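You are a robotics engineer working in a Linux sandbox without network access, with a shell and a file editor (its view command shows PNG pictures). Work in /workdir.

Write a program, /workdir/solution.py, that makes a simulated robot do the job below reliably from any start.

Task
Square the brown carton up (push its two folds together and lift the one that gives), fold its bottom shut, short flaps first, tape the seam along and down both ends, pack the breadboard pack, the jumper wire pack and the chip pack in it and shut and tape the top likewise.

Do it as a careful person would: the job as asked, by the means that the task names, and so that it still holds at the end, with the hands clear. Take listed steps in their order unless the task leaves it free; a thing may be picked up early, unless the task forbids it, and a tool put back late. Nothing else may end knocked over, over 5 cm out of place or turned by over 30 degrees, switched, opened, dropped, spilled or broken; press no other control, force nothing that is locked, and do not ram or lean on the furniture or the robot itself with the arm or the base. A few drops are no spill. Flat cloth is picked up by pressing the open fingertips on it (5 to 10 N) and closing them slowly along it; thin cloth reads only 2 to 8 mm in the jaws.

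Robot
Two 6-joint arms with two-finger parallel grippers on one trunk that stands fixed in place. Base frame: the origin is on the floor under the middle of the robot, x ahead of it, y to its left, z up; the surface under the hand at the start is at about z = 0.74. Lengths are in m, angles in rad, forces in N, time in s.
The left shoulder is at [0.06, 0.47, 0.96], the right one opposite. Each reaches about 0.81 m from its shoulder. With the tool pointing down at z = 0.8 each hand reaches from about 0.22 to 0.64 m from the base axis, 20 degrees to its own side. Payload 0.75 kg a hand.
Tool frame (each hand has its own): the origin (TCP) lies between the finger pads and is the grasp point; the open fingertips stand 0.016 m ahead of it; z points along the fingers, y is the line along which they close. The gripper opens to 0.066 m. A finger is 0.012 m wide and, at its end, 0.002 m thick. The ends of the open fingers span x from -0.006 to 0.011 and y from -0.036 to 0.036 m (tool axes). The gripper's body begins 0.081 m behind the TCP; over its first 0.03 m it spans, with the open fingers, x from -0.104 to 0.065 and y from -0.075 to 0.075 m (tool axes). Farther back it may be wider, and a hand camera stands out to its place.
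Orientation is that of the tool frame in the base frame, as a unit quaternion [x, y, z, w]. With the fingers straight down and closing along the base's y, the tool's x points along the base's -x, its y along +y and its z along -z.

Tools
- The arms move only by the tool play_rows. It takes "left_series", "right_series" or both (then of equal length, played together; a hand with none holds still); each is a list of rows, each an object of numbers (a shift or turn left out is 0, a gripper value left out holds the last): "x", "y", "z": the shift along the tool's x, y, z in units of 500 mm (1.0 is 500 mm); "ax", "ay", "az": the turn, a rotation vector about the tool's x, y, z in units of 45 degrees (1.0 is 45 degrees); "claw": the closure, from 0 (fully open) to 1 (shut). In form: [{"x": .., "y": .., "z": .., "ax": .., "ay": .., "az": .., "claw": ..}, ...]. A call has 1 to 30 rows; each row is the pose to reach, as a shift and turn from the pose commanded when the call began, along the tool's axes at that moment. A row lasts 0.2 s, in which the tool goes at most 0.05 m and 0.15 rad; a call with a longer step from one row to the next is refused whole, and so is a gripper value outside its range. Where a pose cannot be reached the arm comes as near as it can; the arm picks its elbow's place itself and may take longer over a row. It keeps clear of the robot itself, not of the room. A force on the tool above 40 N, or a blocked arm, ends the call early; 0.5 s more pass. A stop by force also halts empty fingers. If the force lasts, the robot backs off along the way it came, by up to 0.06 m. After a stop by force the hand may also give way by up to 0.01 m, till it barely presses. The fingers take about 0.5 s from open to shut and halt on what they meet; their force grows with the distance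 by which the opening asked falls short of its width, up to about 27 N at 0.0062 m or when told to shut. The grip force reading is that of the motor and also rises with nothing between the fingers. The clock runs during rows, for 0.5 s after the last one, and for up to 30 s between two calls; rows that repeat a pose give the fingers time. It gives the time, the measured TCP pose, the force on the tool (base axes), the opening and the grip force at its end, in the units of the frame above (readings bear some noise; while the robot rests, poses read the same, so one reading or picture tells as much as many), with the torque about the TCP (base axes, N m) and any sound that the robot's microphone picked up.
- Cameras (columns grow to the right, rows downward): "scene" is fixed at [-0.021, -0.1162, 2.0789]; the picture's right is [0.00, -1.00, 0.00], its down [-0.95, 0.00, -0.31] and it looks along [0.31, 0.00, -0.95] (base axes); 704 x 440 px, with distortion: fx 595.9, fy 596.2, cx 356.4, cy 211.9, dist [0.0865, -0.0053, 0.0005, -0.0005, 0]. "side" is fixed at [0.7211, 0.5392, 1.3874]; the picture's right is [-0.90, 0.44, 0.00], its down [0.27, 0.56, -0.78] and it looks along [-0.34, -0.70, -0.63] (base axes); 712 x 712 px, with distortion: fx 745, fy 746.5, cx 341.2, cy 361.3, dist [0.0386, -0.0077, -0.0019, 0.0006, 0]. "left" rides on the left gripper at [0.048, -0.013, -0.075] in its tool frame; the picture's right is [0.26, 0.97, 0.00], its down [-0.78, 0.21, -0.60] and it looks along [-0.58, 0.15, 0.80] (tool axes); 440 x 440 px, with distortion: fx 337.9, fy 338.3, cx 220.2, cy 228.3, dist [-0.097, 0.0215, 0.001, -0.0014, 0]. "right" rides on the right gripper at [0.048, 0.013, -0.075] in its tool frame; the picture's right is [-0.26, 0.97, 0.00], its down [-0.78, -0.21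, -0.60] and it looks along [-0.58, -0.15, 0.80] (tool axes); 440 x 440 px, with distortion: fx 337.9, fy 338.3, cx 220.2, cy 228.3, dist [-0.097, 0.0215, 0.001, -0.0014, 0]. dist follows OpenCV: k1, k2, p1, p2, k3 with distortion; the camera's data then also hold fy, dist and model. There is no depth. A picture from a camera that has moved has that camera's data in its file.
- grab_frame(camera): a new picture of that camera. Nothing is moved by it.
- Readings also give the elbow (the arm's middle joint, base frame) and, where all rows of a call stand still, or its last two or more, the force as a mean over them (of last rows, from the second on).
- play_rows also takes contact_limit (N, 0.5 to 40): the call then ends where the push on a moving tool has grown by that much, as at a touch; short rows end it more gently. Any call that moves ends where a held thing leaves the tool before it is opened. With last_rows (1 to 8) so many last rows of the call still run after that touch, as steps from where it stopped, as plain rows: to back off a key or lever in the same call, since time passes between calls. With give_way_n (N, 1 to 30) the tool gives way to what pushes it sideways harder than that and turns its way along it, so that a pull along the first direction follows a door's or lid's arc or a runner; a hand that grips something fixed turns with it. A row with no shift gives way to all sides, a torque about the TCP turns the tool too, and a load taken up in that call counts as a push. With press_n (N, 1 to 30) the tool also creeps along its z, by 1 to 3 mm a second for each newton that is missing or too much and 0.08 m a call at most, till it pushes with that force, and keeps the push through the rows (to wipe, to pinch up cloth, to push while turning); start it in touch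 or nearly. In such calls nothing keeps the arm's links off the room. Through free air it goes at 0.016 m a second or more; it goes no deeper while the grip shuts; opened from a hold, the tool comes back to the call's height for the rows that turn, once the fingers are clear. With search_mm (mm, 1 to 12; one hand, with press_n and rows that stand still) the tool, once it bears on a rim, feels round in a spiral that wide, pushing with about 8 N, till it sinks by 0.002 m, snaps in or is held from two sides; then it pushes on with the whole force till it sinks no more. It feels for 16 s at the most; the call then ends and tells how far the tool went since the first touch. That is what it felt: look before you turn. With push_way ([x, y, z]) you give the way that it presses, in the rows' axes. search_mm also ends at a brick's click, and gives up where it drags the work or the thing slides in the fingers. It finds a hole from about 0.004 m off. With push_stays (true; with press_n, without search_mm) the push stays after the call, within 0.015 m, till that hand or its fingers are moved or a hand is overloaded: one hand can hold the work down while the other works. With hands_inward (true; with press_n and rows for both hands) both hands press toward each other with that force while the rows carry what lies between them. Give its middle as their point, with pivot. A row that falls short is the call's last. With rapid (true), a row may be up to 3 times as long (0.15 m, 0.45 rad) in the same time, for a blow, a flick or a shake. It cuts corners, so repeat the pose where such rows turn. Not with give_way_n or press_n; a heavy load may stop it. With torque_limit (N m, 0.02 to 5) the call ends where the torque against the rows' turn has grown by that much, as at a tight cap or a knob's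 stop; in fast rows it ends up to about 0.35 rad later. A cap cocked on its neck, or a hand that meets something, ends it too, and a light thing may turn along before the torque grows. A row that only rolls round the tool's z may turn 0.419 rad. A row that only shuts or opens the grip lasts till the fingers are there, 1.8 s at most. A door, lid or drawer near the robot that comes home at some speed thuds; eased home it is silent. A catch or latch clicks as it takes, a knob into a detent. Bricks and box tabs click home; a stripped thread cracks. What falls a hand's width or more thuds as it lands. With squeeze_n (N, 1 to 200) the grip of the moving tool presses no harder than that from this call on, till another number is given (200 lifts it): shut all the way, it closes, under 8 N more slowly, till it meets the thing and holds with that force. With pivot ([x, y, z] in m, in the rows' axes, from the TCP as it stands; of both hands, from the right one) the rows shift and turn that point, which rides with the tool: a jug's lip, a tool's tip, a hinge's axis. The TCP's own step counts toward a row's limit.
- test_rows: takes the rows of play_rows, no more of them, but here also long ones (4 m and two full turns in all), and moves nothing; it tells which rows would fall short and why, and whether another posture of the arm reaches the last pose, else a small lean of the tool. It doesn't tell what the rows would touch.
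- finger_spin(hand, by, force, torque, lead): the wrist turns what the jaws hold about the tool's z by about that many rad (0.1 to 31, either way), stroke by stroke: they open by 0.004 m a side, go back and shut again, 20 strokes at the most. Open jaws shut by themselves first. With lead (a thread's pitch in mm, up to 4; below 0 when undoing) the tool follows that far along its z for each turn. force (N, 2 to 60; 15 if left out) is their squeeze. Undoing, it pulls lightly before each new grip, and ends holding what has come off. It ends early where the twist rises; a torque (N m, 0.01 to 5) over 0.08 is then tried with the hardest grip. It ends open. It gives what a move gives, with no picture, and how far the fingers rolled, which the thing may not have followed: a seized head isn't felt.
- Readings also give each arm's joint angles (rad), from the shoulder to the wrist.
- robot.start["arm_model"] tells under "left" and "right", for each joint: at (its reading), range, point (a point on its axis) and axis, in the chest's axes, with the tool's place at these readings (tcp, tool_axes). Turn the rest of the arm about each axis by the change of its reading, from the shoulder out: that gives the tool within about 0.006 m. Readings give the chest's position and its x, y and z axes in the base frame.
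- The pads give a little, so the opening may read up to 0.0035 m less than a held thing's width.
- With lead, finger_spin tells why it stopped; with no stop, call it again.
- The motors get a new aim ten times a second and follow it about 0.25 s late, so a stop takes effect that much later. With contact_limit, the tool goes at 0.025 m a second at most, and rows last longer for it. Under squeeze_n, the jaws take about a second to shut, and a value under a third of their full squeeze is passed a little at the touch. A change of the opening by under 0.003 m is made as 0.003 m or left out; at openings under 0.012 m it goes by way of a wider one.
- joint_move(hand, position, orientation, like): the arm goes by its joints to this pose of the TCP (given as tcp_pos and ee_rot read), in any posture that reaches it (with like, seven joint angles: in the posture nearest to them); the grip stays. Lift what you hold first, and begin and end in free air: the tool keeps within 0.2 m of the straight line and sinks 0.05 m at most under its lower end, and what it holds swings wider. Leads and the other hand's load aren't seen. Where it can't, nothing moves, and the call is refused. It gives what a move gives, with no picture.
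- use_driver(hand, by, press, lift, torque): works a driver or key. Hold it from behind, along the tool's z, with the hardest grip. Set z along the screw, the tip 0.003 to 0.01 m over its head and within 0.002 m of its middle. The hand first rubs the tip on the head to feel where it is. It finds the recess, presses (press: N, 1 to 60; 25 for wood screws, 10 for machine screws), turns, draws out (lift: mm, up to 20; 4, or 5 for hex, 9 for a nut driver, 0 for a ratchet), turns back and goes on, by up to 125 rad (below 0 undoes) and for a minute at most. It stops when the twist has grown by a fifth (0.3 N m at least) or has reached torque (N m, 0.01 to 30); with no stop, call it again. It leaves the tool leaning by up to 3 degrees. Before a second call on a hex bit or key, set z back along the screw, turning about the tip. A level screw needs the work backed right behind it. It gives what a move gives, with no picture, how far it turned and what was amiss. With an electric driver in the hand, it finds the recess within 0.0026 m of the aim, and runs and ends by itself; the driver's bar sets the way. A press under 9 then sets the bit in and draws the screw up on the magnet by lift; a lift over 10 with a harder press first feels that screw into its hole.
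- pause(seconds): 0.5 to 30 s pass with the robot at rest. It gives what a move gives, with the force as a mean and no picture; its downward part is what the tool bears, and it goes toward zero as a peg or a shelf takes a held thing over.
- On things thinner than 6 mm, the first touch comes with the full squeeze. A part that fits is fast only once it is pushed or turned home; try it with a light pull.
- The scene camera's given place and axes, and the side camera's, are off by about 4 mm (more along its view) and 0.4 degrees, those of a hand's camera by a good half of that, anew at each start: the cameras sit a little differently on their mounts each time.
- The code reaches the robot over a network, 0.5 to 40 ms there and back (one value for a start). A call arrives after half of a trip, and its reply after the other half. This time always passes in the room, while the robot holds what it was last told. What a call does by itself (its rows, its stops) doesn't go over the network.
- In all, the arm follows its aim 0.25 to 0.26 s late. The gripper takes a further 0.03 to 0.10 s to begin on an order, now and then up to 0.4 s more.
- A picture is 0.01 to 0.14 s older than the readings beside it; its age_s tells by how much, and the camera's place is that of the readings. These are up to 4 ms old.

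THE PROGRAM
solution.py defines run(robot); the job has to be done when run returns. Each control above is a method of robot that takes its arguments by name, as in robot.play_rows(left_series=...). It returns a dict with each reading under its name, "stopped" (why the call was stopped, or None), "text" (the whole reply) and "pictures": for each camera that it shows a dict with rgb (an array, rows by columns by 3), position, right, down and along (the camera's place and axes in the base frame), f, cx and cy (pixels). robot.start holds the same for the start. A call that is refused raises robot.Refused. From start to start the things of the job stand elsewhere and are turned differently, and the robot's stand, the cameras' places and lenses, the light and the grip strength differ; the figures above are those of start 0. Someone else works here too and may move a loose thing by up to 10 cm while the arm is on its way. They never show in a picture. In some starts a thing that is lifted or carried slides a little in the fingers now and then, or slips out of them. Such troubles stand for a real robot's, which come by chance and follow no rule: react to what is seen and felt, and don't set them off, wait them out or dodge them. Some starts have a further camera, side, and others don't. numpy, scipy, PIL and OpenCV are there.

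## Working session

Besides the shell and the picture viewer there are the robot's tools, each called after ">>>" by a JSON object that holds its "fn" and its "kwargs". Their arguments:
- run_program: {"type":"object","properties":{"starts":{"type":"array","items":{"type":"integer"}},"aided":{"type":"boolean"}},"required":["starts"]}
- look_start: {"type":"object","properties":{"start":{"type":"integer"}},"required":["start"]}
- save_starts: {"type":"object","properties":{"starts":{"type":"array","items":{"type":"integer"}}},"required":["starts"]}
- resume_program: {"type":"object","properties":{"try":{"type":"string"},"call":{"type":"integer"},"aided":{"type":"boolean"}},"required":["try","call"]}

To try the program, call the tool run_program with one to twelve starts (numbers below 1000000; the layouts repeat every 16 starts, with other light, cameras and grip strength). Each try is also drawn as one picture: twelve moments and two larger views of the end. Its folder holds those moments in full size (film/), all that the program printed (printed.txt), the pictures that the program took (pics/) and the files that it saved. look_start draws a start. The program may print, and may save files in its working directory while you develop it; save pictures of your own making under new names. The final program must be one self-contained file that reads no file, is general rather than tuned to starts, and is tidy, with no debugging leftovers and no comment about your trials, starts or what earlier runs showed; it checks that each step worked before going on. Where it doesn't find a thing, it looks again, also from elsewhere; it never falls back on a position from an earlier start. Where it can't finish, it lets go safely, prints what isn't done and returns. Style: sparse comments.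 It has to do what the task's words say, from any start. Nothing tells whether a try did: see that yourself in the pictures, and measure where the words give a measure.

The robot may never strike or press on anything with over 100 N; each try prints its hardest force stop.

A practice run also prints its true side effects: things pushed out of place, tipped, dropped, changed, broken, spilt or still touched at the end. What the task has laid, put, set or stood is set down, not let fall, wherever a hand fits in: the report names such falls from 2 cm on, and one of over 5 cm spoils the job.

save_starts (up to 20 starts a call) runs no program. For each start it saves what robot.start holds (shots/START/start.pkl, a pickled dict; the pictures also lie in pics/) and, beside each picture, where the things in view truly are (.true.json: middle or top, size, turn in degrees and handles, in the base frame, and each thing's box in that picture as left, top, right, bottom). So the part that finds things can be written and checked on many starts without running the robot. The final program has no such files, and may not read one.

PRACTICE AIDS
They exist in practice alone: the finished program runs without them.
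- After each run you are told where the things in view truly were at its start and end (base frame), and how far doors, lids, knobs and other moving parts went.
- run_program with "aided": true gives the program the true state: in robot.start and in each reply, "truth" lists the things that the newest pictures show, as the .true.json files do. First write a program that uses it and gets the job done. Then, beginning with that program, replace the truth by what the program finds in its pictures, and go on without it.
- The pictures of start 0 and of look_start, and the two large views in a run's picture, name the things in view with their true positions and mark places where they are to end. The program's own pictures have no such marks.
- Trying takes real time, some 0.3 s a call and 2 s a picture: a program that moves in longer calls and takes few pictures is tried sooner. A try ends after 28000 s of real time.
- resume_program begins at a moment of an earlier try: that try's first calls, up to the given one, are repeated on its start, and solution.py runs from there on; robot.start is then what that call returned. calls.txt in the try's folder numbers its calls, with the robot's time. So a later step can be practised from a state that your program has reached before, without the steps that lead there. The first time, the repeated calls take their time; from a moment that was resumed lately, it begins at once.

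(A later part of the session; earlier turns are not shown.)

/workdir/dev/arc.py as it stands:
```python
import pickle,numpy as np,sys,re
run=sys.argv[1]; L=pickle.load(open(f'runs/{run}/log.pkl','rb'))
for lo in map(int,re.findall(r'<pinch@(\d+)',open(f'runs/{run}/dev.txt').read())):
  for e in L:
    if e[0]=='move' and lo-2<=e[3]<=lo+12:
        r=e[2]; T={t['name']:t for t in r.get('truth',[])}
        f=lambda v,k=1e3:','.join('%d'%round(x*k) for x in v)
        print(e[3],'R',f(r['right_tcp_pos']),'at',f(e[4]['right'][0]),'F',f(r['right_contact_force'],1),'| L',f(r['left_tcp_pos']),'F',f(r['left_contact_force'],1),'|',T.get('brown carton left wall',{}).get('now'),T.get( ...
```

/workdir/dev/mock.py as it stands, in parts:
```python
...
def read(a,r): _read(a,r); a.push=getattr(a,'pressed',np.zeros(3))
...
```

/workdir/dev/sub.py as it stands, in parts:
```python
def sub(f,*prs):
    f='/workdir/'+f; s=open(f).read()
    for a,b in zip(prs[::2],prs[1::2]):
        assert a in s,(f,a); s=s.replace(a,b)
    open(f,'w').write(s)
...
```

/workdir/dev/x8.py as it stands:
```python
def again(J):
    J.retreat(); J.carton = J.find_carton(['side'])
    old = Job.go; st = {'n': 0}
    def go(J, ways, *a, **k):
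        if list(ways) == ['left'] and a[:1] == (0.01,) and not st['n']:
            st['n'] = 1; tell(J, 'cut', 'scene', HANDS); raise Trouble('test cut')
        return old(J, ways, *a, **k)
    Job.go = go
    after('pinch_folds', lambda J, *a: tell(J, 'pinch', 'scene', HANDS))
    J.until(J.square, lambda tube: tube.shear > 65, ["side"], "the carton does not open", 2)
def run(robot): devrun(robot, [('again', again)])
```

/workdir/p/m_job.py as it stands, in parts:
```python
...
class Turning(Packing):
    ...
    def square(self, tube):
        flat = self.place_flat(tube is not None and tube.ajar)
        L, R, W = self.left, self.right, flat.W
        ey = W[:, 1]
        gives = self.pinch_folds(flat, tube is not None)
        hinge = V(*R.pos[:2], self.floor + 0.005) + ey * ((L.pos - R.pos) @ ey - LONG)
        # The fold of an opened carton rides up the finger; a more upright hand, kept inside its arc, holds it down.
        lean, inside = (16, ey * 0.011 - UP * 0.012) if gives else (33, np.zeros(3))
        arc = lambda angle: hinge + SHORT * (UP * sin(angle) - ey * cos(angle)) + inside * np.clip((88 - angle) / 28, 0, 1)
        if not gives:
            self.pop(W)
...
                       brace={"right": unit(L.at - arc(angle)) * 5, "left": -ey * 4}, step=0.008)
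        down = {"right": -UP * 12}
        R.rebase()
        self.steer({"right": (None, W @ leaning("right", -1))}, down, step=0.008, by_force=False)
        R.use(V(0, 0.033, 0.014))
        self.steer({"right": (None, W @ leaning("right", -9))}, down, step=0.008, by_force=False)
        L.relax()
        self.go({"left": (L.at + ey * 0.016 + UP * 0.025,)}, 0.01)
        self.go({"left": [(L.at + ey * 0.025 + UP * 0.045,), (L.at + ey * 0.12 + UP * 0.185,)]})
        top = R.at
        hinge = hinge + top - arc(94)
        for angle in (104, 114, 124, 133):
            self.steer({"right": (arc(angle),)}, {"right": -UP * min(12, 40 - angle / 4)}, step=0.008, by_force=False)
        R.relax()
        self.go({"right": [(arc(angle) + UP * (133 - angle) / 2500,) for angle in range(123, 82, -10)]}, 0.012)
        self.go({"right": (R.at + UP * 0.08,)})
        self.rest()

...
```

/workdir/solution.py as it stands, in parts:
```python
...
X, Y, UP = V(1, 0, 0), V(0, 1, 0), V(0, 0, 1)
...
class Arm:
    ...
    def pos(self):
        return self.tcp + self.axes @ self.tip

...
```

>>> {"fn": "resume_program", "kwargs": {"try": "114_start103", "call": 150, "aided": true}}

```text
start 103: the program ran to its end; ended at 421 s after 179 calls; force stops 2, the hardest at 40 N; side effects: none; picture: runs/120_start103/film.png
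truly, at the start (base frame, m): brown carton middle [0.362, -0.149, 0.742], turned -113.0 degrees; breadboard pack middle [0.525, -0.008, 0.75], turned -11.0 degrees; brown carton inside top [0.321, -0.132, 0.813], turned -113.0 degrees; jumper wire pack middle [0.411, 0.019, 0.753], turned -162.0 degrees; chip pack middle [0.388, 0.096, 0.752], turned 8.0 degrees; brown carton back wall middle [0.306, -0.278, 0.751], turned to 178.0 degrees (shut 90.0, open 0.0); brown carton back top flap middle [0.386, -0.312, 0.751], turned to 0.0 degrees (shut 90.0, open 0.0); brown carton back bottom flap middle [0.227, -0.244, 0.751], turned to 0.0 degrees (shut 90.0, open 0.0); brown carton left wall middle [0.374, -0.122, 0.748], turned to 2.0 degrees (shut 90.0, open 0.0); brown carton front top flap middle [0.441, -0.184, 0.742], turned to 0.0 degrees (shut 90.0, open 0.0); brown carton left top flap middle [0.45, -0.154, 0.748], turned to 0.0 degrees (shut 90.0, open 0.0); brown carton front bottom flap middle [0.283, -0.115, 0.742], turned to 0.0 degrees (shut 90.0, open 0.0); brown carton left bottom flap middle [0.298, -0.089, 0.748], turned to 0.0 degrees (shut 90.0, open 0.0); red tape gun middle [0.499, -0.485, 0.769], turned 15.0 degrees
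truly, at the end (base frame, m): brown carton middle [0.365, -0.075, 0.742], turned -87.0 degrees; breadboard pack middle [0.376, 0.562, 0.81], turned 0.0 degrees; brown carton inside top [0.321, -0.077, 0.813], turned -87.0 degrees; jumper wire pack middle [0.375, 0.476, 0.813], turned 180.0 degrees; chip pack middle [0.375, 0.392, 0.812], turned 0.0 degrees; brown carton back bottom flap middle [0.285, -0.207, 0.801], turned to 0.1 degrees (shut 90.0, open 0.0); brown carton right bottom flap middle [0.29, -0.243, 0.77], turned to -0.1 degrees (shut 90.0, open 0.0); brown carton back wall middle [0.371, -0.203, 0.801], turned to 156.5 degrees (shut 90.0, open 0.0); brown carton right wall middle [0.373, -0.24, 0.77], turned to 23.5 degrees (shut 90.0, open 0.0); red tape gun middle [0.499, -0.485, 0.769], turned 15.0 degrees; brown carton back top flap middle [0.457, -0.199, 0.801], turned to 0.0 degrees (shut 90.0, open 0.0); red meter lead middle [0.57, 0.358, 0.806]; brown carton left bottom flap middle [0.281, -0.042, 0.773], turned to -0.1 degrees (shut 90.0, open 0.0); black meter lead middle [0.577, 0.356, 0.806]; brown carton left wall middle [0.364, -0.038, 0.773], turned to 23.5 degrees (shut 90.0, open 0.0)
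truly, parts that move: brown carton back wall turns from 90 (shut) to 0 (open) degrees: 178 at the start, 95.8 to 178 on the way, 156.5 at the end; brown carton back top flap turns from 90 (shut) to 0 (open) degrees: 0 at the start, 0 to 0 on the way, 0 at the end; brown carton back bottom flap turns from 90 (shut) to 0 (open) degrees: 0 at the start, 0 to 0.1 on the way, 0.1 at the end; brown carton left wall turns from 90 (shut) to 0 (open) degrees: 2 at the start, 2 to 84.2 on the way, 23.5 at the end; brown carton front top flap turns from 90 (shut) to 0 (open) degrees: 0 at the start, 0 to 0.5 on the way, 0.4 at the end; brown carton left top flap turns from 90 (shut) to 0 (open) degrees: 0 at the start, -0.1 to 0 on the way, -0.1 at the end; brown carton front bottom flap turns from 90 (shut) to 0 (open) degrees: 0 at the start, 0 to 0.6 on the way, 0.3 at the end; brown carton left bottom flap turns from 90 (shut) to 0 (open) degrees: 0 at the start, -0.1 to 0 on the way, -0.1 at the end
!!@150 None None
!!@232 a move was stopped: stopped in row 4 (right hand): the force on the to [('square', 1260)]
!!@312 a move was stopped: stopped in row 4 (right hand): the force on the to [('square', 1260)]
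EXC Trouble('the carton does not open') [('again', 2025), ('until', 1797)] call 329
```

```bash
cd /workdir && cut -c1-220 runs/120_start103/dev.txt; python3 dev/arc.py 120_start103
```

```text
== again 150
!!@150 None None
[side] 335,-55 y3 s13  T err 1,-2,0 <@168> lw=12 | 334,-53,742 y-87 t0 
[side] 335,-55 y3 s14  T err 1,-2,0 <@174> lw=12 | 334,-53,742 y-87 t0 
drag 2 182
[side] 334,-51 y3 s7  T err -0,-1,0 <@188> lw=5 | 334,-50,742 y-87 t0 
drag 2 196
[side] 341,-50 y1 s5  T err 1,-0,1 <@202> lw=5 | 340,-50,742 y-90 t0 
<pinch@222> lw=7 | 339,-50,742 y-90 t0 | L 339,48,747 e -1,-0,-0 P -3,0,2 | R 341,-286,754 e 0,0,0 P 2,1,-0 
STOP@232 stopped in row 4 (right hand): the force on the tool passed its limit 
Trying again: a move was stopped: stopped in row 4 (right hand): the force on the tool passed its limit at 40 N (the readings are from after the stop); the commanded pose is now the measured one.
!!@232 a move was stopped: stopped in row 4 (right hand): the force on the to [('square', 1260)]
[side] 362,-76 y4 s34  T err 0,-2,-0 <@250> lw=33 | 362,-74,742 y-86 t0 
[side] 362,-75 y4 s34  T err 0,-1,-0 <@256> lw=33 | 362,-74,742 y-86 t0 
drag 2 264
[side] 342,-32 y-1 s8  T err 0,-1,-0 <@270> lw=7 | 342,-31,742 y-91 t0 
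drag 2 278
[side] 343,-47 y-1 s7  T err 1,-1,-0 <@284> lw=6 | 342,-46,742 y-91 t0 
<pinch@302> lw=8 | 342,-50,742 y-91 t0 | L 343,49,748 e -2,-3,1 P 1,-3,-0 | R 337,-284,755 e 0,0,0 P 1,0,-1 
STOP@312 stopped in row 4 (right hand): the force on the tool passed its limit 
Trying again: a move was stopped: stopped in row 4 (right hand): the force on the tool passed its limit at 40 N (the readings are from after the stop); the commanded pose is now the measured one.
!!@312 a move was stopped: stopped in row 4 (right hand): the force on the to [('square', 1260)]
[side] 366,-77 y3 s25  T err 1,-2,-0 <@329> lw=24 | 365,-75,742 y-87 t0 
EXC Trouble('the carton does not open') [('again', 2025), ('until', 1797)] call 329
220 R 345,-268,782 at 343,-290,754 F -1,-1,0 | L 341,61,755 F 3,0,2 | 5.6 0
221 R 344,-264,783 at 343,-289,754 F -2,-1,0 | L 341,62,755 F 3,0,-2 | 7.3 0
223 R 347,-248,810 at 341,-271,789 F -1,-10,1 | L 342,65,755 F 0,6,1 | 14.3 5
224 R 344,-237,830 at 341,-262,809 F 1,-10,0 | L 345,68,755 F 0,8,0 | 22.8 5
225 R 344,-222,852 at 341,-248,829 F 0,-10,3 | L 346,68,754 F -3,14,3 | 35.4 4
226 R 346,-203,872 at 340,-231,846 F 0,-7,4 | L 346,67,753 F -2,11,0 | 48.4 4
227 R 348,-184,884 at 340,-211,860 F -1,-11,10 | L 345,67,753 F 0,8,-3 | 58.5 3
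228 R 342,-165,896 at 340,-192,875 F 0,-7,6 | L 345,66,753 F 1,7,-2 | 67.2 4
229 R 338,-145,905 at 340,-173,885 F -2,-6,5 | L 341,62,754 F 0,5,-4 | 78.4 5
230 R 344,-137,906 at 340,-156,891 F -2,-11,5 | L 347,68,754 F 0,8,-1 | 80.1 4
231 R 353,-130,904 at 340,-142,891 F -4,-20,8 | L 355,73,754 F -2,19,4 | 84.2 2
232 R 357,-131,901 at 353,-159,889 F 0,0,0 | L 355,72,755 F 0,0,0 | 83.2 0
233 R 358,-130,951 at 357,-160,934 F 1,0,-2 | L 356,73,755 F 0,0,-1 | 66.1 15
234 R 357,-129,1002 at 357,-160,984 F 0,1,-2 | L 356,73,755 F 0,0,0 | 32.7 0
300 R 342,-267,783 at 337,-288,754 F -2,0,0 | L 347,66,756 F -1,1,1 | 6.6 0
301 R 341,-262,784 at 337,-287,754 F -1,0,1 | L 345,63,756 F -1,3,0 | 7.9 0
303 R 343,-246,812 at 338,-271,789 F -2,-8,1 | L 348,66,755 F 1,3,3 | 12.8 6
304 R 343,-238,828 at 338,-261,809 F 0,-11,3 | L 348,67,755 F 1,3,3 | 20.5 6
305 R 342,-220,851 at 338,-247,829 F 0,-11,4 | L 350,71,753 F 1,6,0 | 32.5 5
306 R 342,-202,871 at 338,-230,846 F 0,-9,6 | L 350,71,754 F 0,9,-6 | 45.5 4
307 R 344,-183,884 at 339,-210,860 F -1,-9,10 | L 350,71,753 F 0,9,-9 | 55.6 4
308 R 345,-166,895 at 339,-192,875 F -2,-9,8 | L 349,70,753 F -3,14,0 | 62.9 5
309 R 342,-146,904 at 340,-172,885 F 0,-7,6 | L 349,70,753 F 0,9,-2 | 72.2 6
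310 R 347,-133,914 at 340,-156,891 F -4,-15,14 | L 349,70,752 F 0,12,0 | 74.9 9
311 R 355,-125,918 at 340,-141,891 F -7,-23,20 | L 357,76,753 F 0,15,0 | 74.8 9
312 R 365,-122,926 at 355,-153,903 F 1,0,5 | L 358,79,753 F -2,3,2 | 74.5 11
313 R 367,-121,975 at 366,-151,958 F 0,1,-1 | L 358,79,753 F -1,2,1 | 49.7 27
314 R 366,-122,1025 at 366,-151,1008 F 1,0,-2 | L 358,79,753 F -1,1,0 | 23.5 0
```

```bash
cd /workdir && python3 - <<'E'
exec(open('dev/sub.py').read())
sub('p/m_job.py','''lean, inside = (16, ey * 0.011 - UP * 0.012) if gives else (33, np.zeros(3))''','''lean, inside, last = (16, ey * 0.011 - UP * 0.012, 80) if gives else (33, np.zeros(3), 94)''',
'inside * np.clip((88 - angle) / 28, 0, 1)','inside * np.clip((80 - angle) / 20, 0, 1)',
'''        for angle in [angle for angle in (21, 30, 40, 50, 60, 70, 80, 88, 94) if arc(angle)[2] > R.pos[2] + 0.005]:
''','''        for angle in [a for a in (21, 30, 40, 50, 60, 70, 80, 88, 94) if a <= last and arc(a)[2] > R.pos[2] + 0.005]:
''','hinge + top - arc(94)','hinge + top - arc(last)')
E
sed -n '/    def square/,/def clasp_pose/p' p/m_job.py; timeout 100 python3 dev/mock.py dev/x5.py 7 2>&1 | tail -2 | cut -c1-300; ./final.sh && mkdir -p dev/p_v5 && cp p/*.py dev/p_v5/ && cp solution.py dev/solution_v5.py; tail -5 solution.py
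```

```text
    def square(self, tube):
        flat = self.place_flat(tube is not None and tube.ajar)
        L, R, W = self.left, self.right, flat.W
        ey = W[:, 1]
        gives = self.pinch_folds(flat, tube is not None)
        hinge = V(*R.pos[:2], self.floor + 0.005) + ey * ((L.pos - R.pos) @ ey - LONG)
        # The fold of an opened carton rides up the finger; a more upright hand, kept inside its arc, holds it down.
        lean, inside, last = (16, ey * 0.011 - UP * 0.012, 80) if gives else (33, np.zeros(3), 94)
        arc = lambda angle: hinge + SHORT * (UP * sin(angle) - ey * cos(angle)) + inside * np.clip((80 - angle) / 20, 0, 1)
        if not gives:
            self.pop(W)
        for angle in [a for a in (21, 30, 40, 50, 60, 70, 80, 88, 94) if a <= last and arc(a)[2] > R.pos[2] + 0.005]:
            self.steer({"left": (), "right": (arc(angle), W @ leaning("right", min(lean, 60 - 0.55 * angle)))},
                       brace={"right": unit(L.at - arc(angle)) * 5, "left": -ey * 4}, step=0.008)
        down = {"right": -UP * 12}
        R.rebase()
        self.steer({"right": (None, W @ leaning("right", -1))}, down, step=0.008, by_force=False)
        R.use(V(0, 0.033, 0.014))
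        self.steer({"right": (None, W @ leaning("right", -9))}, down, step=0.008, by_force=False)
        L.relax()
        self.go({"left": (L.at + ey * 0.016 + UP * 0.025,)}, 0.01)
        self.go({"left": [(L.at + ey * 0.025 + UP * 0.045,), (L.at + ey * 0.12 + UP * 0.185,)]})
        top = R.at
        hinge = hinge + top - arc(last)
        for angle in (104, 114, 124, 133):
            self.steer({"right": (arc(angle),)}, {"right": -UP * min(12, 40 - angle / 4)}, step=0.008, by_force=False)
        R.relax()
        self.go({"right": [(arc(angle) + UP * (133 - angle) / 2500,) for angle in range(123, 82, -10)]}, 0.012)
        self.go({"right": (R.at + UP * 0.08,)})
        self.rest()

    def clasp_pose(self, h, W, roll, tilt):
7 t=754 calls 453 pics 96 Not 340,-135 38.0 Not 340,-135 38.0 long:lbox=1@179 long:rbox=-2@192 end_strip:rlean=-48@230 end_strip:rsing=6@230 end_strip:hands=8@240 load2:lbox=-2@368 long2:lbox=1@453 long2:rbox=-2@466 end_strip2:rlean=-48@503 end_strip2:rsing=6@503 end_strip2:hands=5@514
1901 /workdir/solution.py
            with suppress(Trouble, robot.Refused):
                job.retreat()
            print(f"Stopped: {trouble}. Not done: {', '.join(what for what, _ in STEPS[k:])}.")
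            return
    print("The carton is packed, shut and taped at both ends.")
```

>>> {"fn": "run_program", "kwargs": {"starts": [104,105,106,107,108,109,110,111,112,113,114,119]}}

```text
start 104: the program ran to its end; ended at 921 s after 636 calls; force stops 0; side effects: none; picture: runs/121_start104/film.png
truly, at the start (base frame, m): brown carton middle [0.365, -0.11, 0.742], turned -90.0 degrees; breadboard pack middle [0.532, 0.141, 0.75], turned 54.0 degrees; brown carton inside top [0.32, -0.11, 0.813], turned -90.0 degrees; jumper wire pack middle [0.375, 0.053, 0.753], turned -130.0 degrees; chip pack middle [0.423, 0.187, 0.752], turned 165.0 degrees; brown carton left wall middle [0.365, -0.08, 0.748], turned to 2.0 degrees (shut 90.0, open 0.0); brown carton left bottom flap middle [0.283, -0.08, 0.748], turned to 0.0 degrees (shut 90.0, open 0.0); brown carton left top flap middle [0.447, -0.08, 0.748], turned to 0.0 degrees (shut 90.0, open 0.0); brown carton front bottom flap middle [0.279, -0.11, 0.742], turned to 0.0 degrees (shut 90.0, open 0.0); brown carton front top flap middle [0.451, -0.11, 0.742], turned to 0.0 degrees (shut 90.0, open 0.0); brown carton back wall middle [0.365, -0.25, 0.751], turned to 178.0 degrees (shut 90.0, open 0.0); brown carton back bottom flap middle [0.279, -0.25, 0.751], turned to 0.0 degrees (shut 90.0, open 0.0); brown carton back top flap middle [0.451, -0.25, 0.751], turned to 0.0 degrees (shut 90.0, open 0.0); red meter lead middle [0.57, 0.408, 0.806]; black meter lead middle [0.577, 0.406, 0.806]; red tape gun middle [0.414, -0.461, 0.769], turned 10.0 degrees
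truly, at the end (base frame, m): brown carton middle [0.394, -0.094, 0.792], turned -52.0 degrees; breadboard pack middle [0.358, -0.127, 0.755], turned 39.0 degrees; brown carton inside top [0.337, -0.139, 0.748], turned -52.0 degrees; jumper wire pack middle [0.345, -0.129, 0.778], turned -142.0 degrees; chip pack middle [0.34, -0.131, 0.803], turned -141.0 degrees; red tape gun middle [0.424, -0.464, 0.769], turned 9.0 degrees; brown carton back top flap middle [0.312, -0.164, 0.843], turned to 89.9 degrees (shut 90.0, open 0.0); brown carton right top flap middle [0.379, -0.193, 0.839], turned to 90.0 degrees (shut 90.0, open 0.0); brown carton back wall middle [0.283, -0.186, 0.792], turned to 91.9 degrees (shut 90.0, open 0.0); brown carton right wall middle [0.401, -0.22, 0.792], turned to 88.1 degrees (shut 90.0, open 0.0); brown carton front top flap middle [0.366, -0.116, 0.843], turned to 90.3 degrees (shut 90.0, open 0.0); brown carton left top flap middle [0.299, -0.088, 0.839], turned to 90.0 degrees (shut 90.0, open 0.0); brown carton left wall middle [0.276, -0.06, 0.792], turned to 88.1 degrees (shut 90.0, open 0.0); brown carton back bottom flap middle [0.312, -0.164, 0.742], turned to 90.0 degrees (shut 90.0, open 0.0); red meter lead middle [0.57, 0.408, 0.806]; black meter lead middle [0.577, 0.406, 0.806]
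truly, parts that move: brown carton left wall turns from 90 (shut) to 0 (open) degrees: 2 at the start, 2 to 135 on the way, 88.1 at the end; brown carton left bottom flap turns from 90 (shut) to 0 (open) degrees: 0 at the start, 0 to 132.3 on the way, 89.7 at the end; brown carton left top flap turns from 90 (shut) to 0 (open) degrees: 0 at the start, 0 to 130.8 on the way, 90 at the end; brown carton front bottom flap turns from 90 (shut) to 0 (open) degrees: 0 at the start, -0.6 to 90.4 on the way, 90 at the end; brown carton front top flap turns from 90 (shut) to 0 (open) degrees: 0 at the start, -4.2 to 90.4 on the way, 90.3 at the end; brown carton back wall turns from 90 (shut) to 0 (open) degrees: 178 at the start, 45 to 178 on the way, 91.9 at the end; brown carton back bottom flap turns from 90 (shut) to 0 (open) degrees: 0 at the start, -0.5 to 90.4 on the way, 90 at the end; brown carton back top flap turns from 90 (shut) to 0 (open) degrees: 0 at the start, -0.8 to 90.3 on the way, 89.9 at the end
The carton is packed, shut and taped at both ends.

start 105: the program ran to its end; ended at 960 s after 644 calls; force stops 0; side effects: none; picture: runs/121_start105/film.png
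truly, at the start (base frame, m): brown carton middle [0.391, -0.126, 0.742], turned -111.0 degrees; breadboard pack middle [0.5, 0.091, 0.75], turned 93.0 degrees; brown carton inside top [0.349, -0.11, 0.813], turned -111.0 degrees; jumper wire pack middle [0.336, 0.135, 0.753], turned 163.0 degrees; chip pack middle [0.281, 0.057, 0.752], turned 18.0 degrees; brown carton back wall middle [0.341, -0.257, 0.751], turned to 178.0 degrees (shut 90.0, open 0.0); brown carton left wall middle [0.401, -0.098, 0.748], turned to 2.0 degrees (shut 90.0, open 0.0); brown carton back top flap middle [0.422, -0.287, 0.751], turned to 0.0 degrees (shut 90.0, open 0.0); brown carton back bottom flap middle [0.261, -0.226, 0.751], turned to 0.0 degrees (shut 90.0, open 0.0); brown carton front top flap middle [0.472, -0.156, 0.742], turned to 0.0 degrees (shut 90.0, open 0.0); brown carton left top flap middle [0.479, -0.127, 0.748], turned to 0.0 degrees (shut 90.0, open 0.0); brown carton front bottom flap middle [0.31, -0.095, 0.742], turned to 0.0 degrees (shut 90.0, open 0.0); brown carton left bottom flap middle [0.324, -0.069, 0.748], turned to 0.0 degrees (shut 90.0, open 0.0); brown carton right top flap middle [0.408, -0.314, 0.744], turned to -0.0 degrees (shut 90.0, open 0.0); carton leaflet middle [0.669, -0.104, 0.873], turned -86.0 degrees; red tape gun middle [0.434, -0.502, 0.769], turned 10.0 degrees
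truly, at the end (base frame, m): brown carton middle [0.394, -0.096, 0.792], turned -52.0 degrees; breadboard pack middle [0.353, -0.13, 0.754], turned -141.0 degrees; brown carton inside top [0.337, -0.14, 0.748], turned -52.0 degrees; jumper wire pack middle [0.346, -0.133, 0.777], turned -142.0 degrees; chip pack middle [0.341, -0.136, 0.802], turned 38.0 degrees; brown carton right top flap middle [0.378, -0.194, 0.839], turned to 90.0 degrees (shut 90.0, open 0.0); brown carton back top flap middle [0.31, -0.165, 0.843], turned to 90.0 degrees (shut 90.0, open 0.0); red tape gun middle [0.443, -0.508, 0.769], turned 9.0 degrees; brown carton back wall middle [0.282, -0.187, 0.792], turned to 91.6 degrees (shut 90.0, open 0.0); brown carton right wall middle [0.4, -0.222, 0.792], turned to 88.4 degrees (shut 90.0, open 0.0); brown carton front top flap middle [0.366, -0.118, 0.843], turned to 90.3 degrees (shut 90.0, open 0.0); brown carton left top flap middle [0.298, -0.088, 0.839], turned to 90.0 degrees (shut 90.0, open 0.0); brown carton left wall middle [0.276, -0.061, 0.792], turned to 88.4 degrees (shut 90.0, open 0.0); brown carton back bottom flap middle [0.31, -0.165, 0.742], turned to 90.0 degrees (shut 90.0, open 0.0); red meter lead middle [0.57, 0.408, 0.806]; black meter lead middle [0.577, 0.406, 0.806]
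truly, parts that move: brown carton back wall turns from 90 (shut) to 0 (open) degrees: 178 at the start, 45 to 178 on the way, 91.6 at the end; brown carton left wall turns from 90 (shut) to 0 (open) degrees: 2 at the start, 2 to 135 on the way, 88.4 at the end; brown carton back top flap turns from 90 (shut) to 0 (open) degrees: 0 at the start, -0.6 to 90.4 on the way, 90 at the end; brown carton back bottom flap turns from 90 (shut) to 0 (open) degrees: 0 at the start, -1.1 to 90.4 on the way, 90 at the end; brown carton front top flap turns from 90 (shut) to 0 (open) degrees: 0 at the start, -0.5 to 90.4 on the way, 90.3 at the end; brown carton left top flap turns from 90 (shut) to 0 (open) degrees: 0 at the start, -0.1 to 132.7 on the way, 90 at the end; brown carton front bottom flap turns from 90 (shut) to 0 (open) degrees: 0 at the start, -0.4 to 90.3 on the way, 90 at the end; brown carton left bottom flap turns from 90 (shut) to 0 (open) degrees: 0 at the start, 0 to 134.6 on the way, 89.7 at the end
The carton is packed, shut and taped at both ends.

start 106: the program ran to its end; ended at 960 s after 673 calls; force stops 0; side effects: none; picture: runs/121_start106/film.png
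truly, at the start (base frame, m): brown carton middle [0.346, -0.127, 0.742], turned -67.0 degrees; breadboard pack middle [0.536, 0.042, 0.75], turned -59.0 degrees; brown carton inside top [0.305, -0.145, 0.813], turned -67.0 degrees; jumper wire pack middle [0.419, 0.071, 0.753], turned 63.0 degrees; chip pack middle [0.269, 0.081, 0.752], turned 109.0 degrees; brown carton back wall middle [0.402, -0.256, 0.751], turned to 178.0 degrees (shut 90.0, open 0.0); brown carton back top flap middle [0.481, -0.221, 0.751], turned to 0.0 degrees (shut 90.0, open 0.0); brown carton back bottom flap middle [0.323, -0.29, 0.751], turned to 0.0 degrees (shut 90.0, open 0.0); brown carton left top flap middle [0.41, -0.067, 0.748], turned to 0.0 degrees (shut 90.0, open 0.0); brown carton left wall middle [0.334, -0.099, 0.748], turned to 2.0 degrees (shut 90.0, open 0.0); brown carton front top flap middle [0.426, -0.093, 0.742], turned to 0.0 degrees (shut 90.0, open 0.0); red tape gun middle [0.468, -0.469, 0.769], turned 9.0 degrees; brown carton front bottom flap middle [0.267, -0.161, 0.742], turned to 0.0 degrees (shut 90.0, open 0.0); brown carton left bottom flap middle [0.259, -0.132, 0.748], turned to 0.0 degrees (shut 90.0, open 0.0); red meter lead middle [0.57, 0.408, 0.806]; black meter lead middle [0.577, 0.406, 0.806]
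truly, at the end (base frame, m): brown carton middle [0.395, -0.092, 0.792], turned -51.0 degrees; breadboard pack middle [0.357, -0.126, 0.754], turned 41.0 degrees; brown carton inside top [0.339, -0.137, 0.748], turned -51.0 degrees; jumper wire pack middle [0.349, -0.133, 0.777], turned 39.0 degrees; chip pack middle [0.342, -0.138, 0.802], turned -142.0 degrees; brown carton back top flap middle [0.313, -0.163, 0.843], turned to 90.0 degrees (shut 90.0, open 0.0); brown carton right top flap middle [0.381, -0.19, 0.839], turned to 90.0 degrees (shut 90.0, open 0.0); brown carton back wall middle [0.286, -0.185, 0.792], turned to 91.6 degrees (shut 90.0, open 0.0); red tape gun middle [0.474, -0.47, 0.769], turned 6.0 degrees; brown carton right wall middle [0.404, -0.218, 0.792], turned to 88.4 degrees (shut 90.0, open 0.0); brown carton front top flap middle [0.367, -0.114, 0.843], turned to 90.3 degrees (shut 90.0, open 0.0); brown carton left top flap middle [0.299, -0.086, 0.839], turned to 90.0 degrees (shut 90.0, open 0.0); brown carton left wall middle [0.276, -0.059, 0.792], turned to 88.4 degrees (shut 90.0, open 0.0); brown carton back bottom flap middle [0.313, -0.163, 0.742], turned to 90.0 degrees (shut 90.0, open 0.0); red meter lead middle [0.57, 0.408, 0.806]; black meter lead middle [0.577, 0.406, 0.806]
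truly, parts that move: brown carton back wall turns from 90 (shut) to 0 (open) degrees: 178 at the start, 45 to 178 on the way, 91.6 at the end; brown carton back top flap turns from 90 (shut) to 0 (open) degrees: 0 at the start, -0.8 to 90.3 on the way, 90 at the end; brown carton back bottom flap turns from 90 (shut) to 0 (open) degrees: 0 at the start, -0.6 to 90.3 on the way, 90 at the end; brown carton left top flap turns from 90 (shut) to 0 (open) degrees: 0 at the start, 0 to 132.1 on the way, 90 at the end; brown carton left wall turns from 90 (shut) to 0 (open) degrees: 2 at the start, 2 to 135 on the way, 88.4 at the end; brown carton front top flap turns from 90 (shut) to 0 (open) degrees: 0 at the start, -4 to 90.4 on the way, 90.3 at the end; brown carton front bottom flap turns from 90 (shut) to 0 (open) degrees: 0 at the start, -1.1 to 90.3 on the way, 90 at the end; brown carton left bottom flap turns from 90 (shut) to 0 (open) degrees: 0 at the start, 0 to 132.9 on the way, 89.7 at the end
Trying again: the fingers missed the chip pack.
The carton is packed, shut and taped at both ends.

start 107: the program ran to its end; ended at 1026 s after 734 calls; force stops 0; side effects: none; picture: runs/121_start107/film.png
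truly, at the start (base frame, m): brown carton middle [0.411, -0.099, 0.742], turned -104.0 degrees; breadboard pack middle [0.571, 0.13, 0.75], turned 115.0 degrees; brown carton inside top [0.368, -0.089, 0.813], turned -104.0 degrees; jumper wire pack middle [0.364, 0.147, 0.753], turned -15.0 degrees; chip pack middle [0.248, 0.061, 0.752], turned 123.0 degrees; brown carton back bottom flap middle [0.294, -0.215, 0.751], turned to 0.0 degrees (shut 90.0, open 0.0); brown carton front bottom flap middle [0.327, -0.079, 0.742], turned to 0.0 degrees (shut 90.0, open 0.0); brown carton left bottom flap middle [0.338, -0.05, 0.748], turned to 0.0 degrees (shut 90.0, open 0.0); brown carton back wall middle [0.378, -0.235, 0.751], turned to 178.0 degrees (shut 90.0, open 0.0); brown carton left wall middle [0.418, -0.07, 0.748], turned to 2.0 degrees (shut 90.0, open 0.0); brown carton back top flap middle [0.462, -0.255, 0.751], turned to 0.0 degrees (shut 90.0, open 0.0); brown carton left top flap middle [0.498, -0.089, 0.748], turned to 0.0 degrees (shut 90.0, open 0.0); brown carton front top flap middle [0.495, -0.119, 0.742], turned to 0.0 degrees (shut 90.0, open 0.0); red tape gun middle [0.363, -0.434, 0.769], turned 8.0 degrees
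truly, at the end (base frame, m): brown carton middle [0.391, -0.095, 0.792], turned -52.0 degrees; breadboard pack middle [0.356, -0.128, 0.755], turned -141.0 degrees; brown carton inside top [0.335, -0.139, 0.748], turned -52.0 degrees; jumper wire pack middle [0.346, -0.132, 0.778], turned 37.0 degrees; chip pack middle [0.343, -0.133, 0.803], turned -141.0 degrees; red tape gun middle [0.369, -0.438, 0.769], turned 7.0 degrees; brown carton right top flap middle [0.376, -0.194, 0.839], turned to 90.0 degrees (shut 90.0, open 0.0); brown carton back top flap middle [0.31, -0.165, 0.843], turned to 90.0 degrees (shut 90.0, open 0.0); brown carton back wall middle [0.281, -0.187, 0.792], turned to 92.0 degrees (shut 90.0, open 0.0); brown carton right wall middle [0.399, -0.221, 0.792], turned to 88.0 degrees (shut 90.0, open 0.0); brown carton front top flap middle [0.363, -0.117, 0.843], turned to 90.3 degrees (shut 90.0, open 0.0); brown carton left top flap middle [0.296, -0.088, 0.839], turned to 90.0 degrees (shut 90.0, open 0.0); brown carton left wall middle [0.273, -0.061, 0.792], turned to 88.0 degrees (shut 90.0, open 0.0); brown carton back bottom flap middle [0.31, -0.165, 0.742], turned to 90.0 degrees (shut 90.0, open 0.0); red meter lead middle [0.57, 0.408, 0.806]; black meter lead middle [0.576, 0.406, 0.806]
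truly, parts that move: brown carton back bottom flap turns from 90 (shut) to 0 (open) degrees: 0 at the start, -0.6 to 90.4 on the way, 90 at the end; brown carton front bottom flap turns from 90 (shut) to 0 (open) degrees: 0 at the start, -0.8 to 90.4 on the way, 90 at the end; brown carton left bottom flap turns from 90 (shut) to 0 (open) degrees: 0 at the start, 0 to 131.8 on the way, 89.7 at the end; brown carton back wall turns from 90 (shut) to 0 (open) degrees: 178 at the start, 45 to 178 on the way, 92 at the end; brown carton left wall turns from 90 (shut) to 0 (open) degrees: 2 at the start, 2 to 135 on the way, 88 at the end; brown carton back top flap turns from 90 (shut) to 0 (open) degrees: 0 at the start, -0.7 to 90.4 on the way, 90 at the end; brown carton left top flap turns from 90 (shut) to 0 (open) degrees: 0 at the start, 0 to 122.1 on the way, 90 at the end; brown carton front top flap turns from 90 (shut) to 0 (open) degrees: 0 at the start, -0.6 to 90.4 on the way, 90.3 at the end
Trying again: a move was stopped: stopped in row 16 (right hand): the held thing left the tool; the commanded pose is now the measured one.
The carton is packed, shut and taped at both ends.

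start 108: the program ran to its end; ended at 1160 s after 783 calls; force stops 0; side effects: none; picture: runs/121_start108/film.png
truly, at the start (base frame, m): brown carton middle [0.354, -0.138, 0.742], turned -73.0 degrees; breadboard pack middle [0.636, 0.068, 0.75], turned -28.0 degrees; brown carton inside top [0.311, -0.151, 0.813], turned -73.0 degrees; jumper wire pack middle [0.412, 0.163, 0.753], turned 135.0 degrees; chip pack middle [0.386, 0.024, 0.752], turned -170.0 degrees; brown carton back wall middle [0.394, -0.272, 0.751], turned to 178.0 degrees (shut 90.0, open 0.0); brown carton back bottom flap middle [0.311, -0.297, 0.751], turned to 0.0 degrees (shut 90.0, open 0.0); brown carton left top flap middle [0.424, -0.086, 0.748], turned to 0.0 degrees (shut 90.0, open 0.0); brown carton back top flap middle [0.476, -0.248, 0.751], turned to 0.0 degrees (shut 90.0, open 0.0); brown carton left wall middle [0.345, -0.109, 0.748], turned to 2.0 degrees (shut 90.0, open 0.0); brown carton right top flap middle [0.481, -0.277, 0.744], turned to -0.0 degrees (shut 90.0, open 0.0); brown carton front bottom flap middle [0.271, -0.163, 0.742], turned to 0.0 degrees (shut 90.0, open 0.0); brown carton left bottom flap middle [0.266, -0.133, 0.748], turned to 0.0 degrees (shut 90.0, open 0.0); brown carton front top flap middle [0.436, -0.113, 0.742], turned to 0.0 degrees (shut 90.0, open 0.0); red tape gun middle [0.493, -0.441, 0.769], turned 13.0 degrees; red meter lead middle [0.57, 0.408, 0.806]
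truly, at the end (base frame, m): brown carton middle [0.394, -0.097, 0.792], turned -53.0 degrees; breadboard pack middle [0.35, -0.129, 0.754], turned 38.0 degrees; brown carton inside top [0.336, -0.139, 0.748], turned -53.0 degrees; jumper wire pack middle [0.344, -0.133, 0.777], turned -143.0 degrees; chip pack middle [0.338, -0.137, 0.802], turned -143.0 degrees; brown carton right top flap middle [0.376, -0.194, 0.839], turned to 90.0 degrees (shut 90.0, open 0.0); brown carton back top flap middle [0.308, -0.162, 0.843], turned to 90.0 degrees (shut 90.0, open 0.0); brown carton back wall middle [0.28, -0.184, 0.792], turned to 90.9 degrees (shut 90.0, open 0.0); brown carton right wall middle [0.397, -0.222, 0.792], turned to 89.1 degrees (shut 90.0, open 0.0); red tape gun middle [0.496, -0.442, 0.769], turned 13.0 degrees; brown carton front top flap middle [0.365, -0.118, 0.843], turned to 90.3 degrees (shut 90.0, open 0.0); brown carton left top flap middle [0.298, -0.087, 0.839], turned to 90.0 degrees (shut 90.0, open 0.0); brown carton left wall middle [0.276, -0.058, 0.792], turned to 89.1 degrees (shut 90.0, open 0.0); brown carton back bottom flap middle [0.308, -0.162, 0.742], turned to 90.0 degrees (shut 90.0, open 0.0); red meter lead middle [0.57, 0.408, 0.806]; black meter lead middle [0.577, 0.406, 0.806]
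truly, parts that move: brown carton back wall turns from 90 (shut) to 0 (open) degrees: 178 at the start, 45 to 178 on the way, 90.9 at the end; brown carton back bottom flap turns from 90 (shut) to 0 (open) degrees: 0 at the start, -0.6 to 90.4 on the way, 90 at the end; brown carton left top flap turns from 90 (shut) to 0 (open) degrees: 0 at the start, 0 to 129.8 on the way, 90 at the end; brown carton back top flap turns from 90 (shut) to 0 (open) degrees: 0 at the start, -0.8 to 90.3 on the way, 90 at the end; brown carton left wall turns from 90 (shut) to 0 (open) degrees: 2 at the start, 2 to 135 on the way, 89.1 at the end; brown carton right top flap turns from 90 (shut) to 0 (open) degrees: -0 at the start, -0 to 134.4 on the way, 90 at the end; brown carton front bottom flap turns from 90 (shut) to 0 (open) degrees: 0 at the start, -0.4 to 90.3 on the way, 90 at the end; brown carton left bottom flap turns from 90 (shut) to 0 (open) degrees: 0 at the start, 0 to 134.4 on the way, 89.7 at the end
Trying again: a move was stopped: stopped in row 9 (right hand): the held thing left the tool; the commanded pose is now the measured one.
Trying again: a move was stopped: stopped in row 3 (right hand): the held thing left the tool; the commanded pose is now the measured one.
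Trying again: a move was stopped: stopped in row 4 (left hand): the held thing left the tool; the commanded pose is now the measured one.
The carton is packed, shut and taped at both ends.

start 109: the program ran to its end; ended at 1001 s after 686 calls; force stops 0; side effects: none; picture: runs/121_start109/film.png
truly, at the start (base frame, m): brown carton middle [0.432, -0.21, 0.742], turned -94.0 degrees; breadboard pack middle [0.604, 0.08, 0.75], turned 175.0 degrees; brown carton inside top [0.388, -0.207, 0.813], turned -94.0 degrees; jumper wire pack middle [0.517, -0.019, 0.753], turned 87.0 degrees; chip pack middle [0.371, 0.066, 0.752], turned 15.0 degrees; brown carton back wall middle [0.422, -0.349, 0.751], turned to 178.0 degrees (shut 90.0, open 0.0); brown carton back bottom flap middle [0.335, -0.343, 0.751], turned to 0.0 degrees (shut 90.0, open 0.0); brown carton right bottom flap middle [0.337, -0.373, 0.744], turned to -0.0 degrees (shut 90.0, open 0.0); brown carton back top flap middle [0.508, -0.356, 0.751], turned to 0.0 degrees (shut 90.0, open 0.0); brown carton front bottom flap middle [0.346, -0.203, 0.742], turned to 0.0 degrees (shut 90.0, open 0.0); brown carton left wall middle [0.435, -0.18, 0.748], turned to 2.0 degrees (shut 90.0, open 0.0); brown carton left bottom flap middle [0.353, -0.174, 0.748], turned to 0.0 degrees (shut 90.0, open 0.0); brown carton front top flap middle [0.518, -0.217, 0.742], turned to 0.0 degrees (shut 90.0, open 0.0); red tape gun middle [0.424, -0.537, 0.769], turned 16.0 degrees; brown carton left top flap middle [0.517, -0.186, 0.748], turned to 0.0 degrees (shut 90.0, open 0.0); carton leaflet middle [0.771, -0.275, 0.873], turned -78.0 degrees
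truly, at the end (base frame, m): brown carton middle [0.394, -0.095, 0.792], turned -54.0 degrees; breadboard pack middle [0.355, -0.127, 0.754], turned -142.0 degrees; brown carton inside top [0.336, -0.138, 0.748], turned -54.0 degrees; jumper wire pack middle [0.346, -0.129, 0.776], turned -143.0 degrees; chip pack middle [0.334, -0.137, 0.801], turned 40.0 degrees; red tape gun middle [0.423, -0.54, 0.769], turned 15.0 degrees; brown carton right top flap middle [0.375, -0.193, 0.839], turned to 90.0 degrees (shut 90.0, open 0.0); brown carton back top flap middle [0.309, -0.162, 0.843], turned to 89.9 degrees (shut 90.0, open 0.0); brown carton back wall middle [0.28, -0.183, 0.792], turned to 91.5 degrees (shut 90.0, open 0.0); brown carton right wall middle [0.397, -0.221, 0.792], turned to 88.5 degrees (shut 90.0, open 0.0); brown carton front top flap middle [0.365, -0.116, 0.843], turned to 90.3 degrees (shut 90.0, open 0.0); brown carton left top flap middle [0.298, -0.085, 0.839], turned to 90.0 degrees (shut 90.0, open 0.0); brown carton left wall middle [0.276, -0.057, 0.792], turned to 88.5 degrees (shut 90.0, open 0.0); brown carton right bottom flap middle [0.375, -0.193, 0.745], turned to 89.7 degrees (shut 90.0, open 0.0); brown carton back bottom flap middle [0.309, -0.162, 0.742], turned to 90.0 degrees (shut 90.0, open 0.0)
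truly, parts that move: brown carton back wall turns from 90 (shut) to 0 (open) degrees: 178 at the start, 45 to 178 on the way, 91.5 at the end; brown carton back bottom flap turns from 90 (shut) to 0 (open) degrees: 0 at the start, -0.8 to 90.4 on the way, 90 at the end; brown carton right bottom flap turns from 90 (shut) to 0 (open) degrees: -0 at the start, -0 to 134.4 on the way, 89.7 at the end; brown carton back top flap turns from 90 (shut) to 0 (open) degrees: 0 at the start, -0.8 to 90.3 on the way, 89.9 at the end; brown carton front bottom flap turns from 90 (shut) to 0 (open) degrees: 0 at the start, -0.6 to 90.3 on the way, 90 at the end; brown carton left wall turns from 90 (shut) to 0 (open) degrees: 2 at the start, 2 to 135 on the way, 88.5 at the end; brown carton left bottom flap turns from 90 (shut) to 0 (open) degrees: 0 at the start, 0 to 134.6 on the way, 89.7 at the end; brown carton front top flap turns from 90 (shut) to 0 (open) degrees: 0 at the start, -2.6 to 90.3 on the way, 90.3 at the end
Trying again: a move was stopped: stopped in row 1 (right hand): the held thing left the tool; the commanded pose is now the measured one.
Trying again: the fingers missed the breadboard pack.
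The carton is packed, shut and taped at both ends.

start 110: the program ran to its end; ended at 903 s after 629 calls; force stops 0; side effects: none; picture: runs/121_start110/film.png
truly, at the start (base frame, m): brown carton middle [0.485, -0.087, 0.742], turned -97.0 degrees; breadboard pack middle [0.413, 0.112, 0.75], turned 1.0 degrees; brown carton inside top [0.441, -0.081, 0.813], turned -97.0 degrees; jumper wire pack middle [0.533, 0.106, 0.753], turned -56.0 degrees; chip pack middle [0.315, 0.115, 0.752], turned 105.0 degrees; brown carton back bottom flap middle [0.382, -0.215, 0.751], turned to 0.0 degrees (shut 90.0, open 0.0); brown carton back wall middle [0.468, -0.225, 0.751], turned to 178.0 degrees (shut 90.0, open 0.0); brown carton front bottom flap middle [0.399, -0.076, 0.742], turned to 0.0 degrees (shut 90.0, open 0.0); brown carton left bottom flap middle [0.407, -0.047, 0.748], turned to 0.0 degrees (shut 90.0, open 0.0); brown carton left wall middle [0.489, -0.057, 0.748], turned to 2.0 degrees (shut 90.0, open 0.0); brown carton back top flap middle [0.554, -0.236, 0.751], turned to 0.0 degrees (shut 90.0, open 0.0); brown carton front top flap middle [0.571, -0.097, 0.742], turned to 0.0 degrees (shut 90.0, open 0.0); brown carton left top flap middle [0.571, -0.067, 0.748], turned to 0.0 degrees (shut 90.0, open 0.0); red tape gun middle [0.441, -0.464, 0.769], turned -1.0 degrees
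truly, at the end (base frame, m): brown carton middle [0.395, -0.091, 0.792], turned -52.0 degrees; breadboard pack middle [0.357, -0.121, 0.754], turned 39.0 degrees; brown carton inside top [0.339, -0.135, 0.748], turned -52.0 degrees; jumper wire pack middle [0.345, -0.126, 0.777], turned 38.0 degrees; chip pack middle [0.339, -0.133, 0.802], turned -141.0 degrees; brown carton back top flap middle [0.313, -0.161, 0.843], turned to 90.0 degrees (shut 90.0, open 0.0); brown carton right top flap middle [0.38, -0.19, 0.839], turned to 90.0 degrees (shut 90.0, open 0.0); red tape gun middle [0.445, -0.468, 0.769], turned -3.0 degrees; brown carton back wall middle [0.285, -0.184, 0.792], turned to 92.1 degrees (shut 90.0, open 0.0); brown carton right wall middle [0.403, -0.217, 0.792], turned to 87.9 degrees (shut 90.0, open 0.0); brown carton front top flap middle [0.367, -0.113, 0.843], turned to 90.3 degrees (shut 90.0, open 0.0); brown carton left top flap middle [0.3, -0.084, 0.839], turned to 90.0 degrees (shut 90.0, open 0.0); brown carton left wall middle [0.277, -0.057, 0.792], turned to 87.9 degrees (shut 90.0, open 0.0); brown carton back bottom flap middle [0.313, -0.161, 0.742], turned to 90.0 degrees (shut 90.0, open 0.0)
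truly, parts that move: brown carton back bottom flap turns from 90 (shut) to 0 (open) degrees: 0 at the start, -0.5 to 90.3 on the way, 90 at the end; brown carton back wall turns from 90 (shut) to 0 (open) degrees: 178 at the start, 45 to 178 on the way, 92.1 at the end; brown carton front bottom flap turns from 90 (shut) to 0 (open) degrees: 0 at the start, -0.6 to 90.3 on the way, 90 at the end; brown carton left bottom flap turns from 90 (shut) to 0 (open) degrees: 0 at the start, 0 to 132.4 on the way, 89.7 at the end; brown carton left wall turns from 90 (shut) to 0 (open) degrees: 2 at the start, 2 to 135 on the way, 87.9 at the end; brown carton back top flap turns from 90 (shut) to 0 (open) degrees: 0 at the start, -0.8 to 90.4 on the way, 90 at the end; brown carton front top flap turns from 90 (shut) to 0 (open) degrees: 0 at the start, -3.1 to 90.4 on the way, 90.3 at the end; brown carton left top flap turns from 90 (shut) to 0 (open) degrees: 0 at the start, 0 to 131.1 on the way, 90 at the end
The carton is packed, shut and taped at both ends.

start 111: the program ran to its end; ended at 869 s after 635 calls; force stops 0; side effects: kit board was dropped, not set down; breadboard pack was let fall 9 cm into its place; picture: runs/121_start111/film.png
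truly, at the start (base frame, m): brown carton middle [0.423, -0.164, 0.742], turned -86.0 degrees; breadboard pack middle [0.545, 0.014, 0.75], turned 44.0 degrees; brown carton inside top [0.378, -0.167, 0.813], turned -86.0 degrees; jumper wire pack middle [0.4, 0.04, 0.753], turned -4.0 degrees; chip pack middle [0.248, 0.077, 0.752], turned 141.0 degrees; brown carton back bottom flap middle [0.345, -0.309, 0.751], turned to 0.0 degrees (shut 90.0, open 0.0); brown carton back wall middle [0.432, -0.304, 0.751], turned to 178.0 degrees (shut 90.0, open 0.0); brown carton front bottom flap middle [0.337, -0.17, 0.742], turned to 0.0 degrees (shut 90.0, open 0.0); brown carton left bottom flap middle [0.339, -0.139, 0.748], turned to 0.0 degrees (shut 90.0, open 0.0); brown carton left wall middle [0.421, -0.134, 0.748], turned to 2.0 degrees (shut 90.0, open 0.0); brown carton back top flap middle [0.518, -0.298, 0.751], turned to 0.0 degrees (shut 90.0, open 0.0); brown carton front top flap middle [0.509, -0.159, 0.742], turned to 0.0 degrees (shut 90.0, open 0.0); brown carton left top flap middle [0.503, -0.129, 0.748], turned to 0.0 degrees (shut 90.0, open 0.0); red tape gun middle [0.44, -0.52, 0.769], turned 25.0 degrees; red meter lead middle [0.57, 0.358, 0.806]; black meter lead middle [0.577, 0.356, 0.806]
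truly, at the end (base frame, m): brown carton middle [0.442, 0.009, 0.792], turned -91.0 degrees; breadboard pack middle [0.492, 0.636, 0.817], turned 57.0 degrees; brown carton inside top [0.37, 0.01, 0.748], turned -91.0 degrees; jumper wire pack middle [0.375, 0.477, 0.813], turned 0.0 degrees; chip pack middle [0.373, 0.392, 0.812], turned 0.0 degrees; brown carton left top flap middle [0.373, 0.11, 0.875], turned to 1.3 degrees (shut 90.0, open 0.0); brown carton back top flap middle [0.299, 0.008, 0.879], turned to 0.2 degrees (shut 90.0, open 0.0); brown carton left wall middle [0.373, 0.11, 0.792], turned to 88.5 degrees (shut 90.0, open 0.0); red tape gun middle [0.441, -0.525, 0.769], turned 25.0 degrees; brown carton front top flap middle [0.442, 0.009, 0.879], turned to 0.9 degrees (shut 90.0, open 0.0); brown carton back wall middle [0.298, 0.008, 0.793], turned to 91.5 degrees (shut 90.0, open 0.0); brown carton left bottom flap middle [0.373, 0.075, 0.746], turned to 89.7 degrees (shut 90.0, open 0.0); brown carton back bottom flap middle [0.334, 0.008, 0.742], turned to 89.9 degrees (shut 90.0, open 0.0); brown carton right top flap middle [0.368, -0.092, 0.875], turned to 1.3 degrees (shut 90.0, open 0.0); red meter lead middle [0.57, 0.358, 0.806]; black meter lead middle [0.577, 0.356, 0.806]
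truly, parts that move: brown carton back bottom flap turns from 90 (shut) to 0 (open) degrees: 0 at the start, -0.6 to 90.4 on the way, 89.9 at the end; brown carton back wall turns from 90 (shut) to 0 (open) degrees: 178 at the start, 45 to 178 on the way, 91.5 at the end; brown carton front bottom flap turns from 90 (shut) to 0 (open) degrees: 0 at the start, -0.9 to 90.3 on the way, 90 at the end; brown carton left bottom flap turns from 90 (shut) to 0 (open) degrees: 0 at the start, 0 to 136.2 on the way, 89.7 at the end; brown carton left wall turns from 90 (shut) to 0 (open) degrees: 2 at the start, 2 to 135 on the way, 88.5 at the end; brown carton back top flap turns from 90 (shut) to 0 (open) degrees: 0 at the start, -0.7 to 3.7 on the way, 0.2 at the end; brown carton front top flap turns from 90 (shut) to 0 (open) degrees: 0 at the start, -1.6 to 6.4 on the way, 0.9 at the end; brown carton left top flap turns from 90 (shut) to 0 (open) degrees: 0 at the start, 0 to 2 on the way, 1.3 at the end
Trying again: a move was stopped: stopped in row 3 (right hand): the held thing left the tool; the commanded pose is now the measured one.
Trying again: a move was stopped: stopped in row 2 (left hand): the held thing left the tool; the commanded pose is now the measured one.
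Trying again: the breadboard pack is not to be seen.
Trying again: the breadboard pack is not to be seen.
Trying again: the breadboard pack is not to be seen.
Trying again: the breadboard pack is not to be seen.
Trying again: the breadboard pack is not to be seen.
Stopped: the breadboard pack is not in the carton. Not done: pack the three packs, fold the short top flaps, shut and tape the top.

start 112: the program ran to its end; ended at 931 s after 631 calls; force stops 0; side effects: none; picture: runs/121_start112/film.png
truly, at the start (base frame, m): brown carton middle [0.324, -0.124, 0.742], turned -102.0 degrees; breadboard pack middle [0.595, 0.119, 0.75], turned -38.0 degrees; brown carton inside top [0.28, -0.115, 0.813], turned -102.0 degrees; jumper wire pack middle [0.418, 0.076, 0.753], turned 91.0 degrees; chip pack middle [0.516, -0.049, 0.752], turned 68.0 degrees; brown carton back top flap middle [0.379, -0.279, 0.751], turned to 0.0 degrees (shut 90.0, open 0.0); brown carton back wall middle [0.295, -0.261, 0.751], turned to 178.0 degrees (shut 90.0, open 0.0); brown carton front top flap middle [0.408, -0.142, 0.742], turned to 0.0 degrees (shut 90.0, open 0.0); brown carton left top flap middle [0.411, -0.112, 0.748], turned to 0.0 degrees (shut 90.0, open 0.0); brown carton left wall middle [0.33, -0.094, 0.748], turned to 2.0 degrees (shut 90.0, open 0.0); brown carton back bottom flap middle [0.21, -0.243, 0.751], turned to 0.0 degrees (shut 90.0, open 0.0); brown carton left bottom flap middle [0.25, -0.077, 0.748], turned to 0.0 degrees (shut 90.0, open 0.0); brown carton front bottom flap middle [0.24, -0.106, 0.742], turned to 0.0 degrees (shut 90.0, open 0.0); red tape gun middle [0.428, -0.483, 0.769], turned 2.0 degrees; red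 meter lead middle [0.57, 0.408, 0.806]; black meter lead middle [0.577, 0.406, 0.806]
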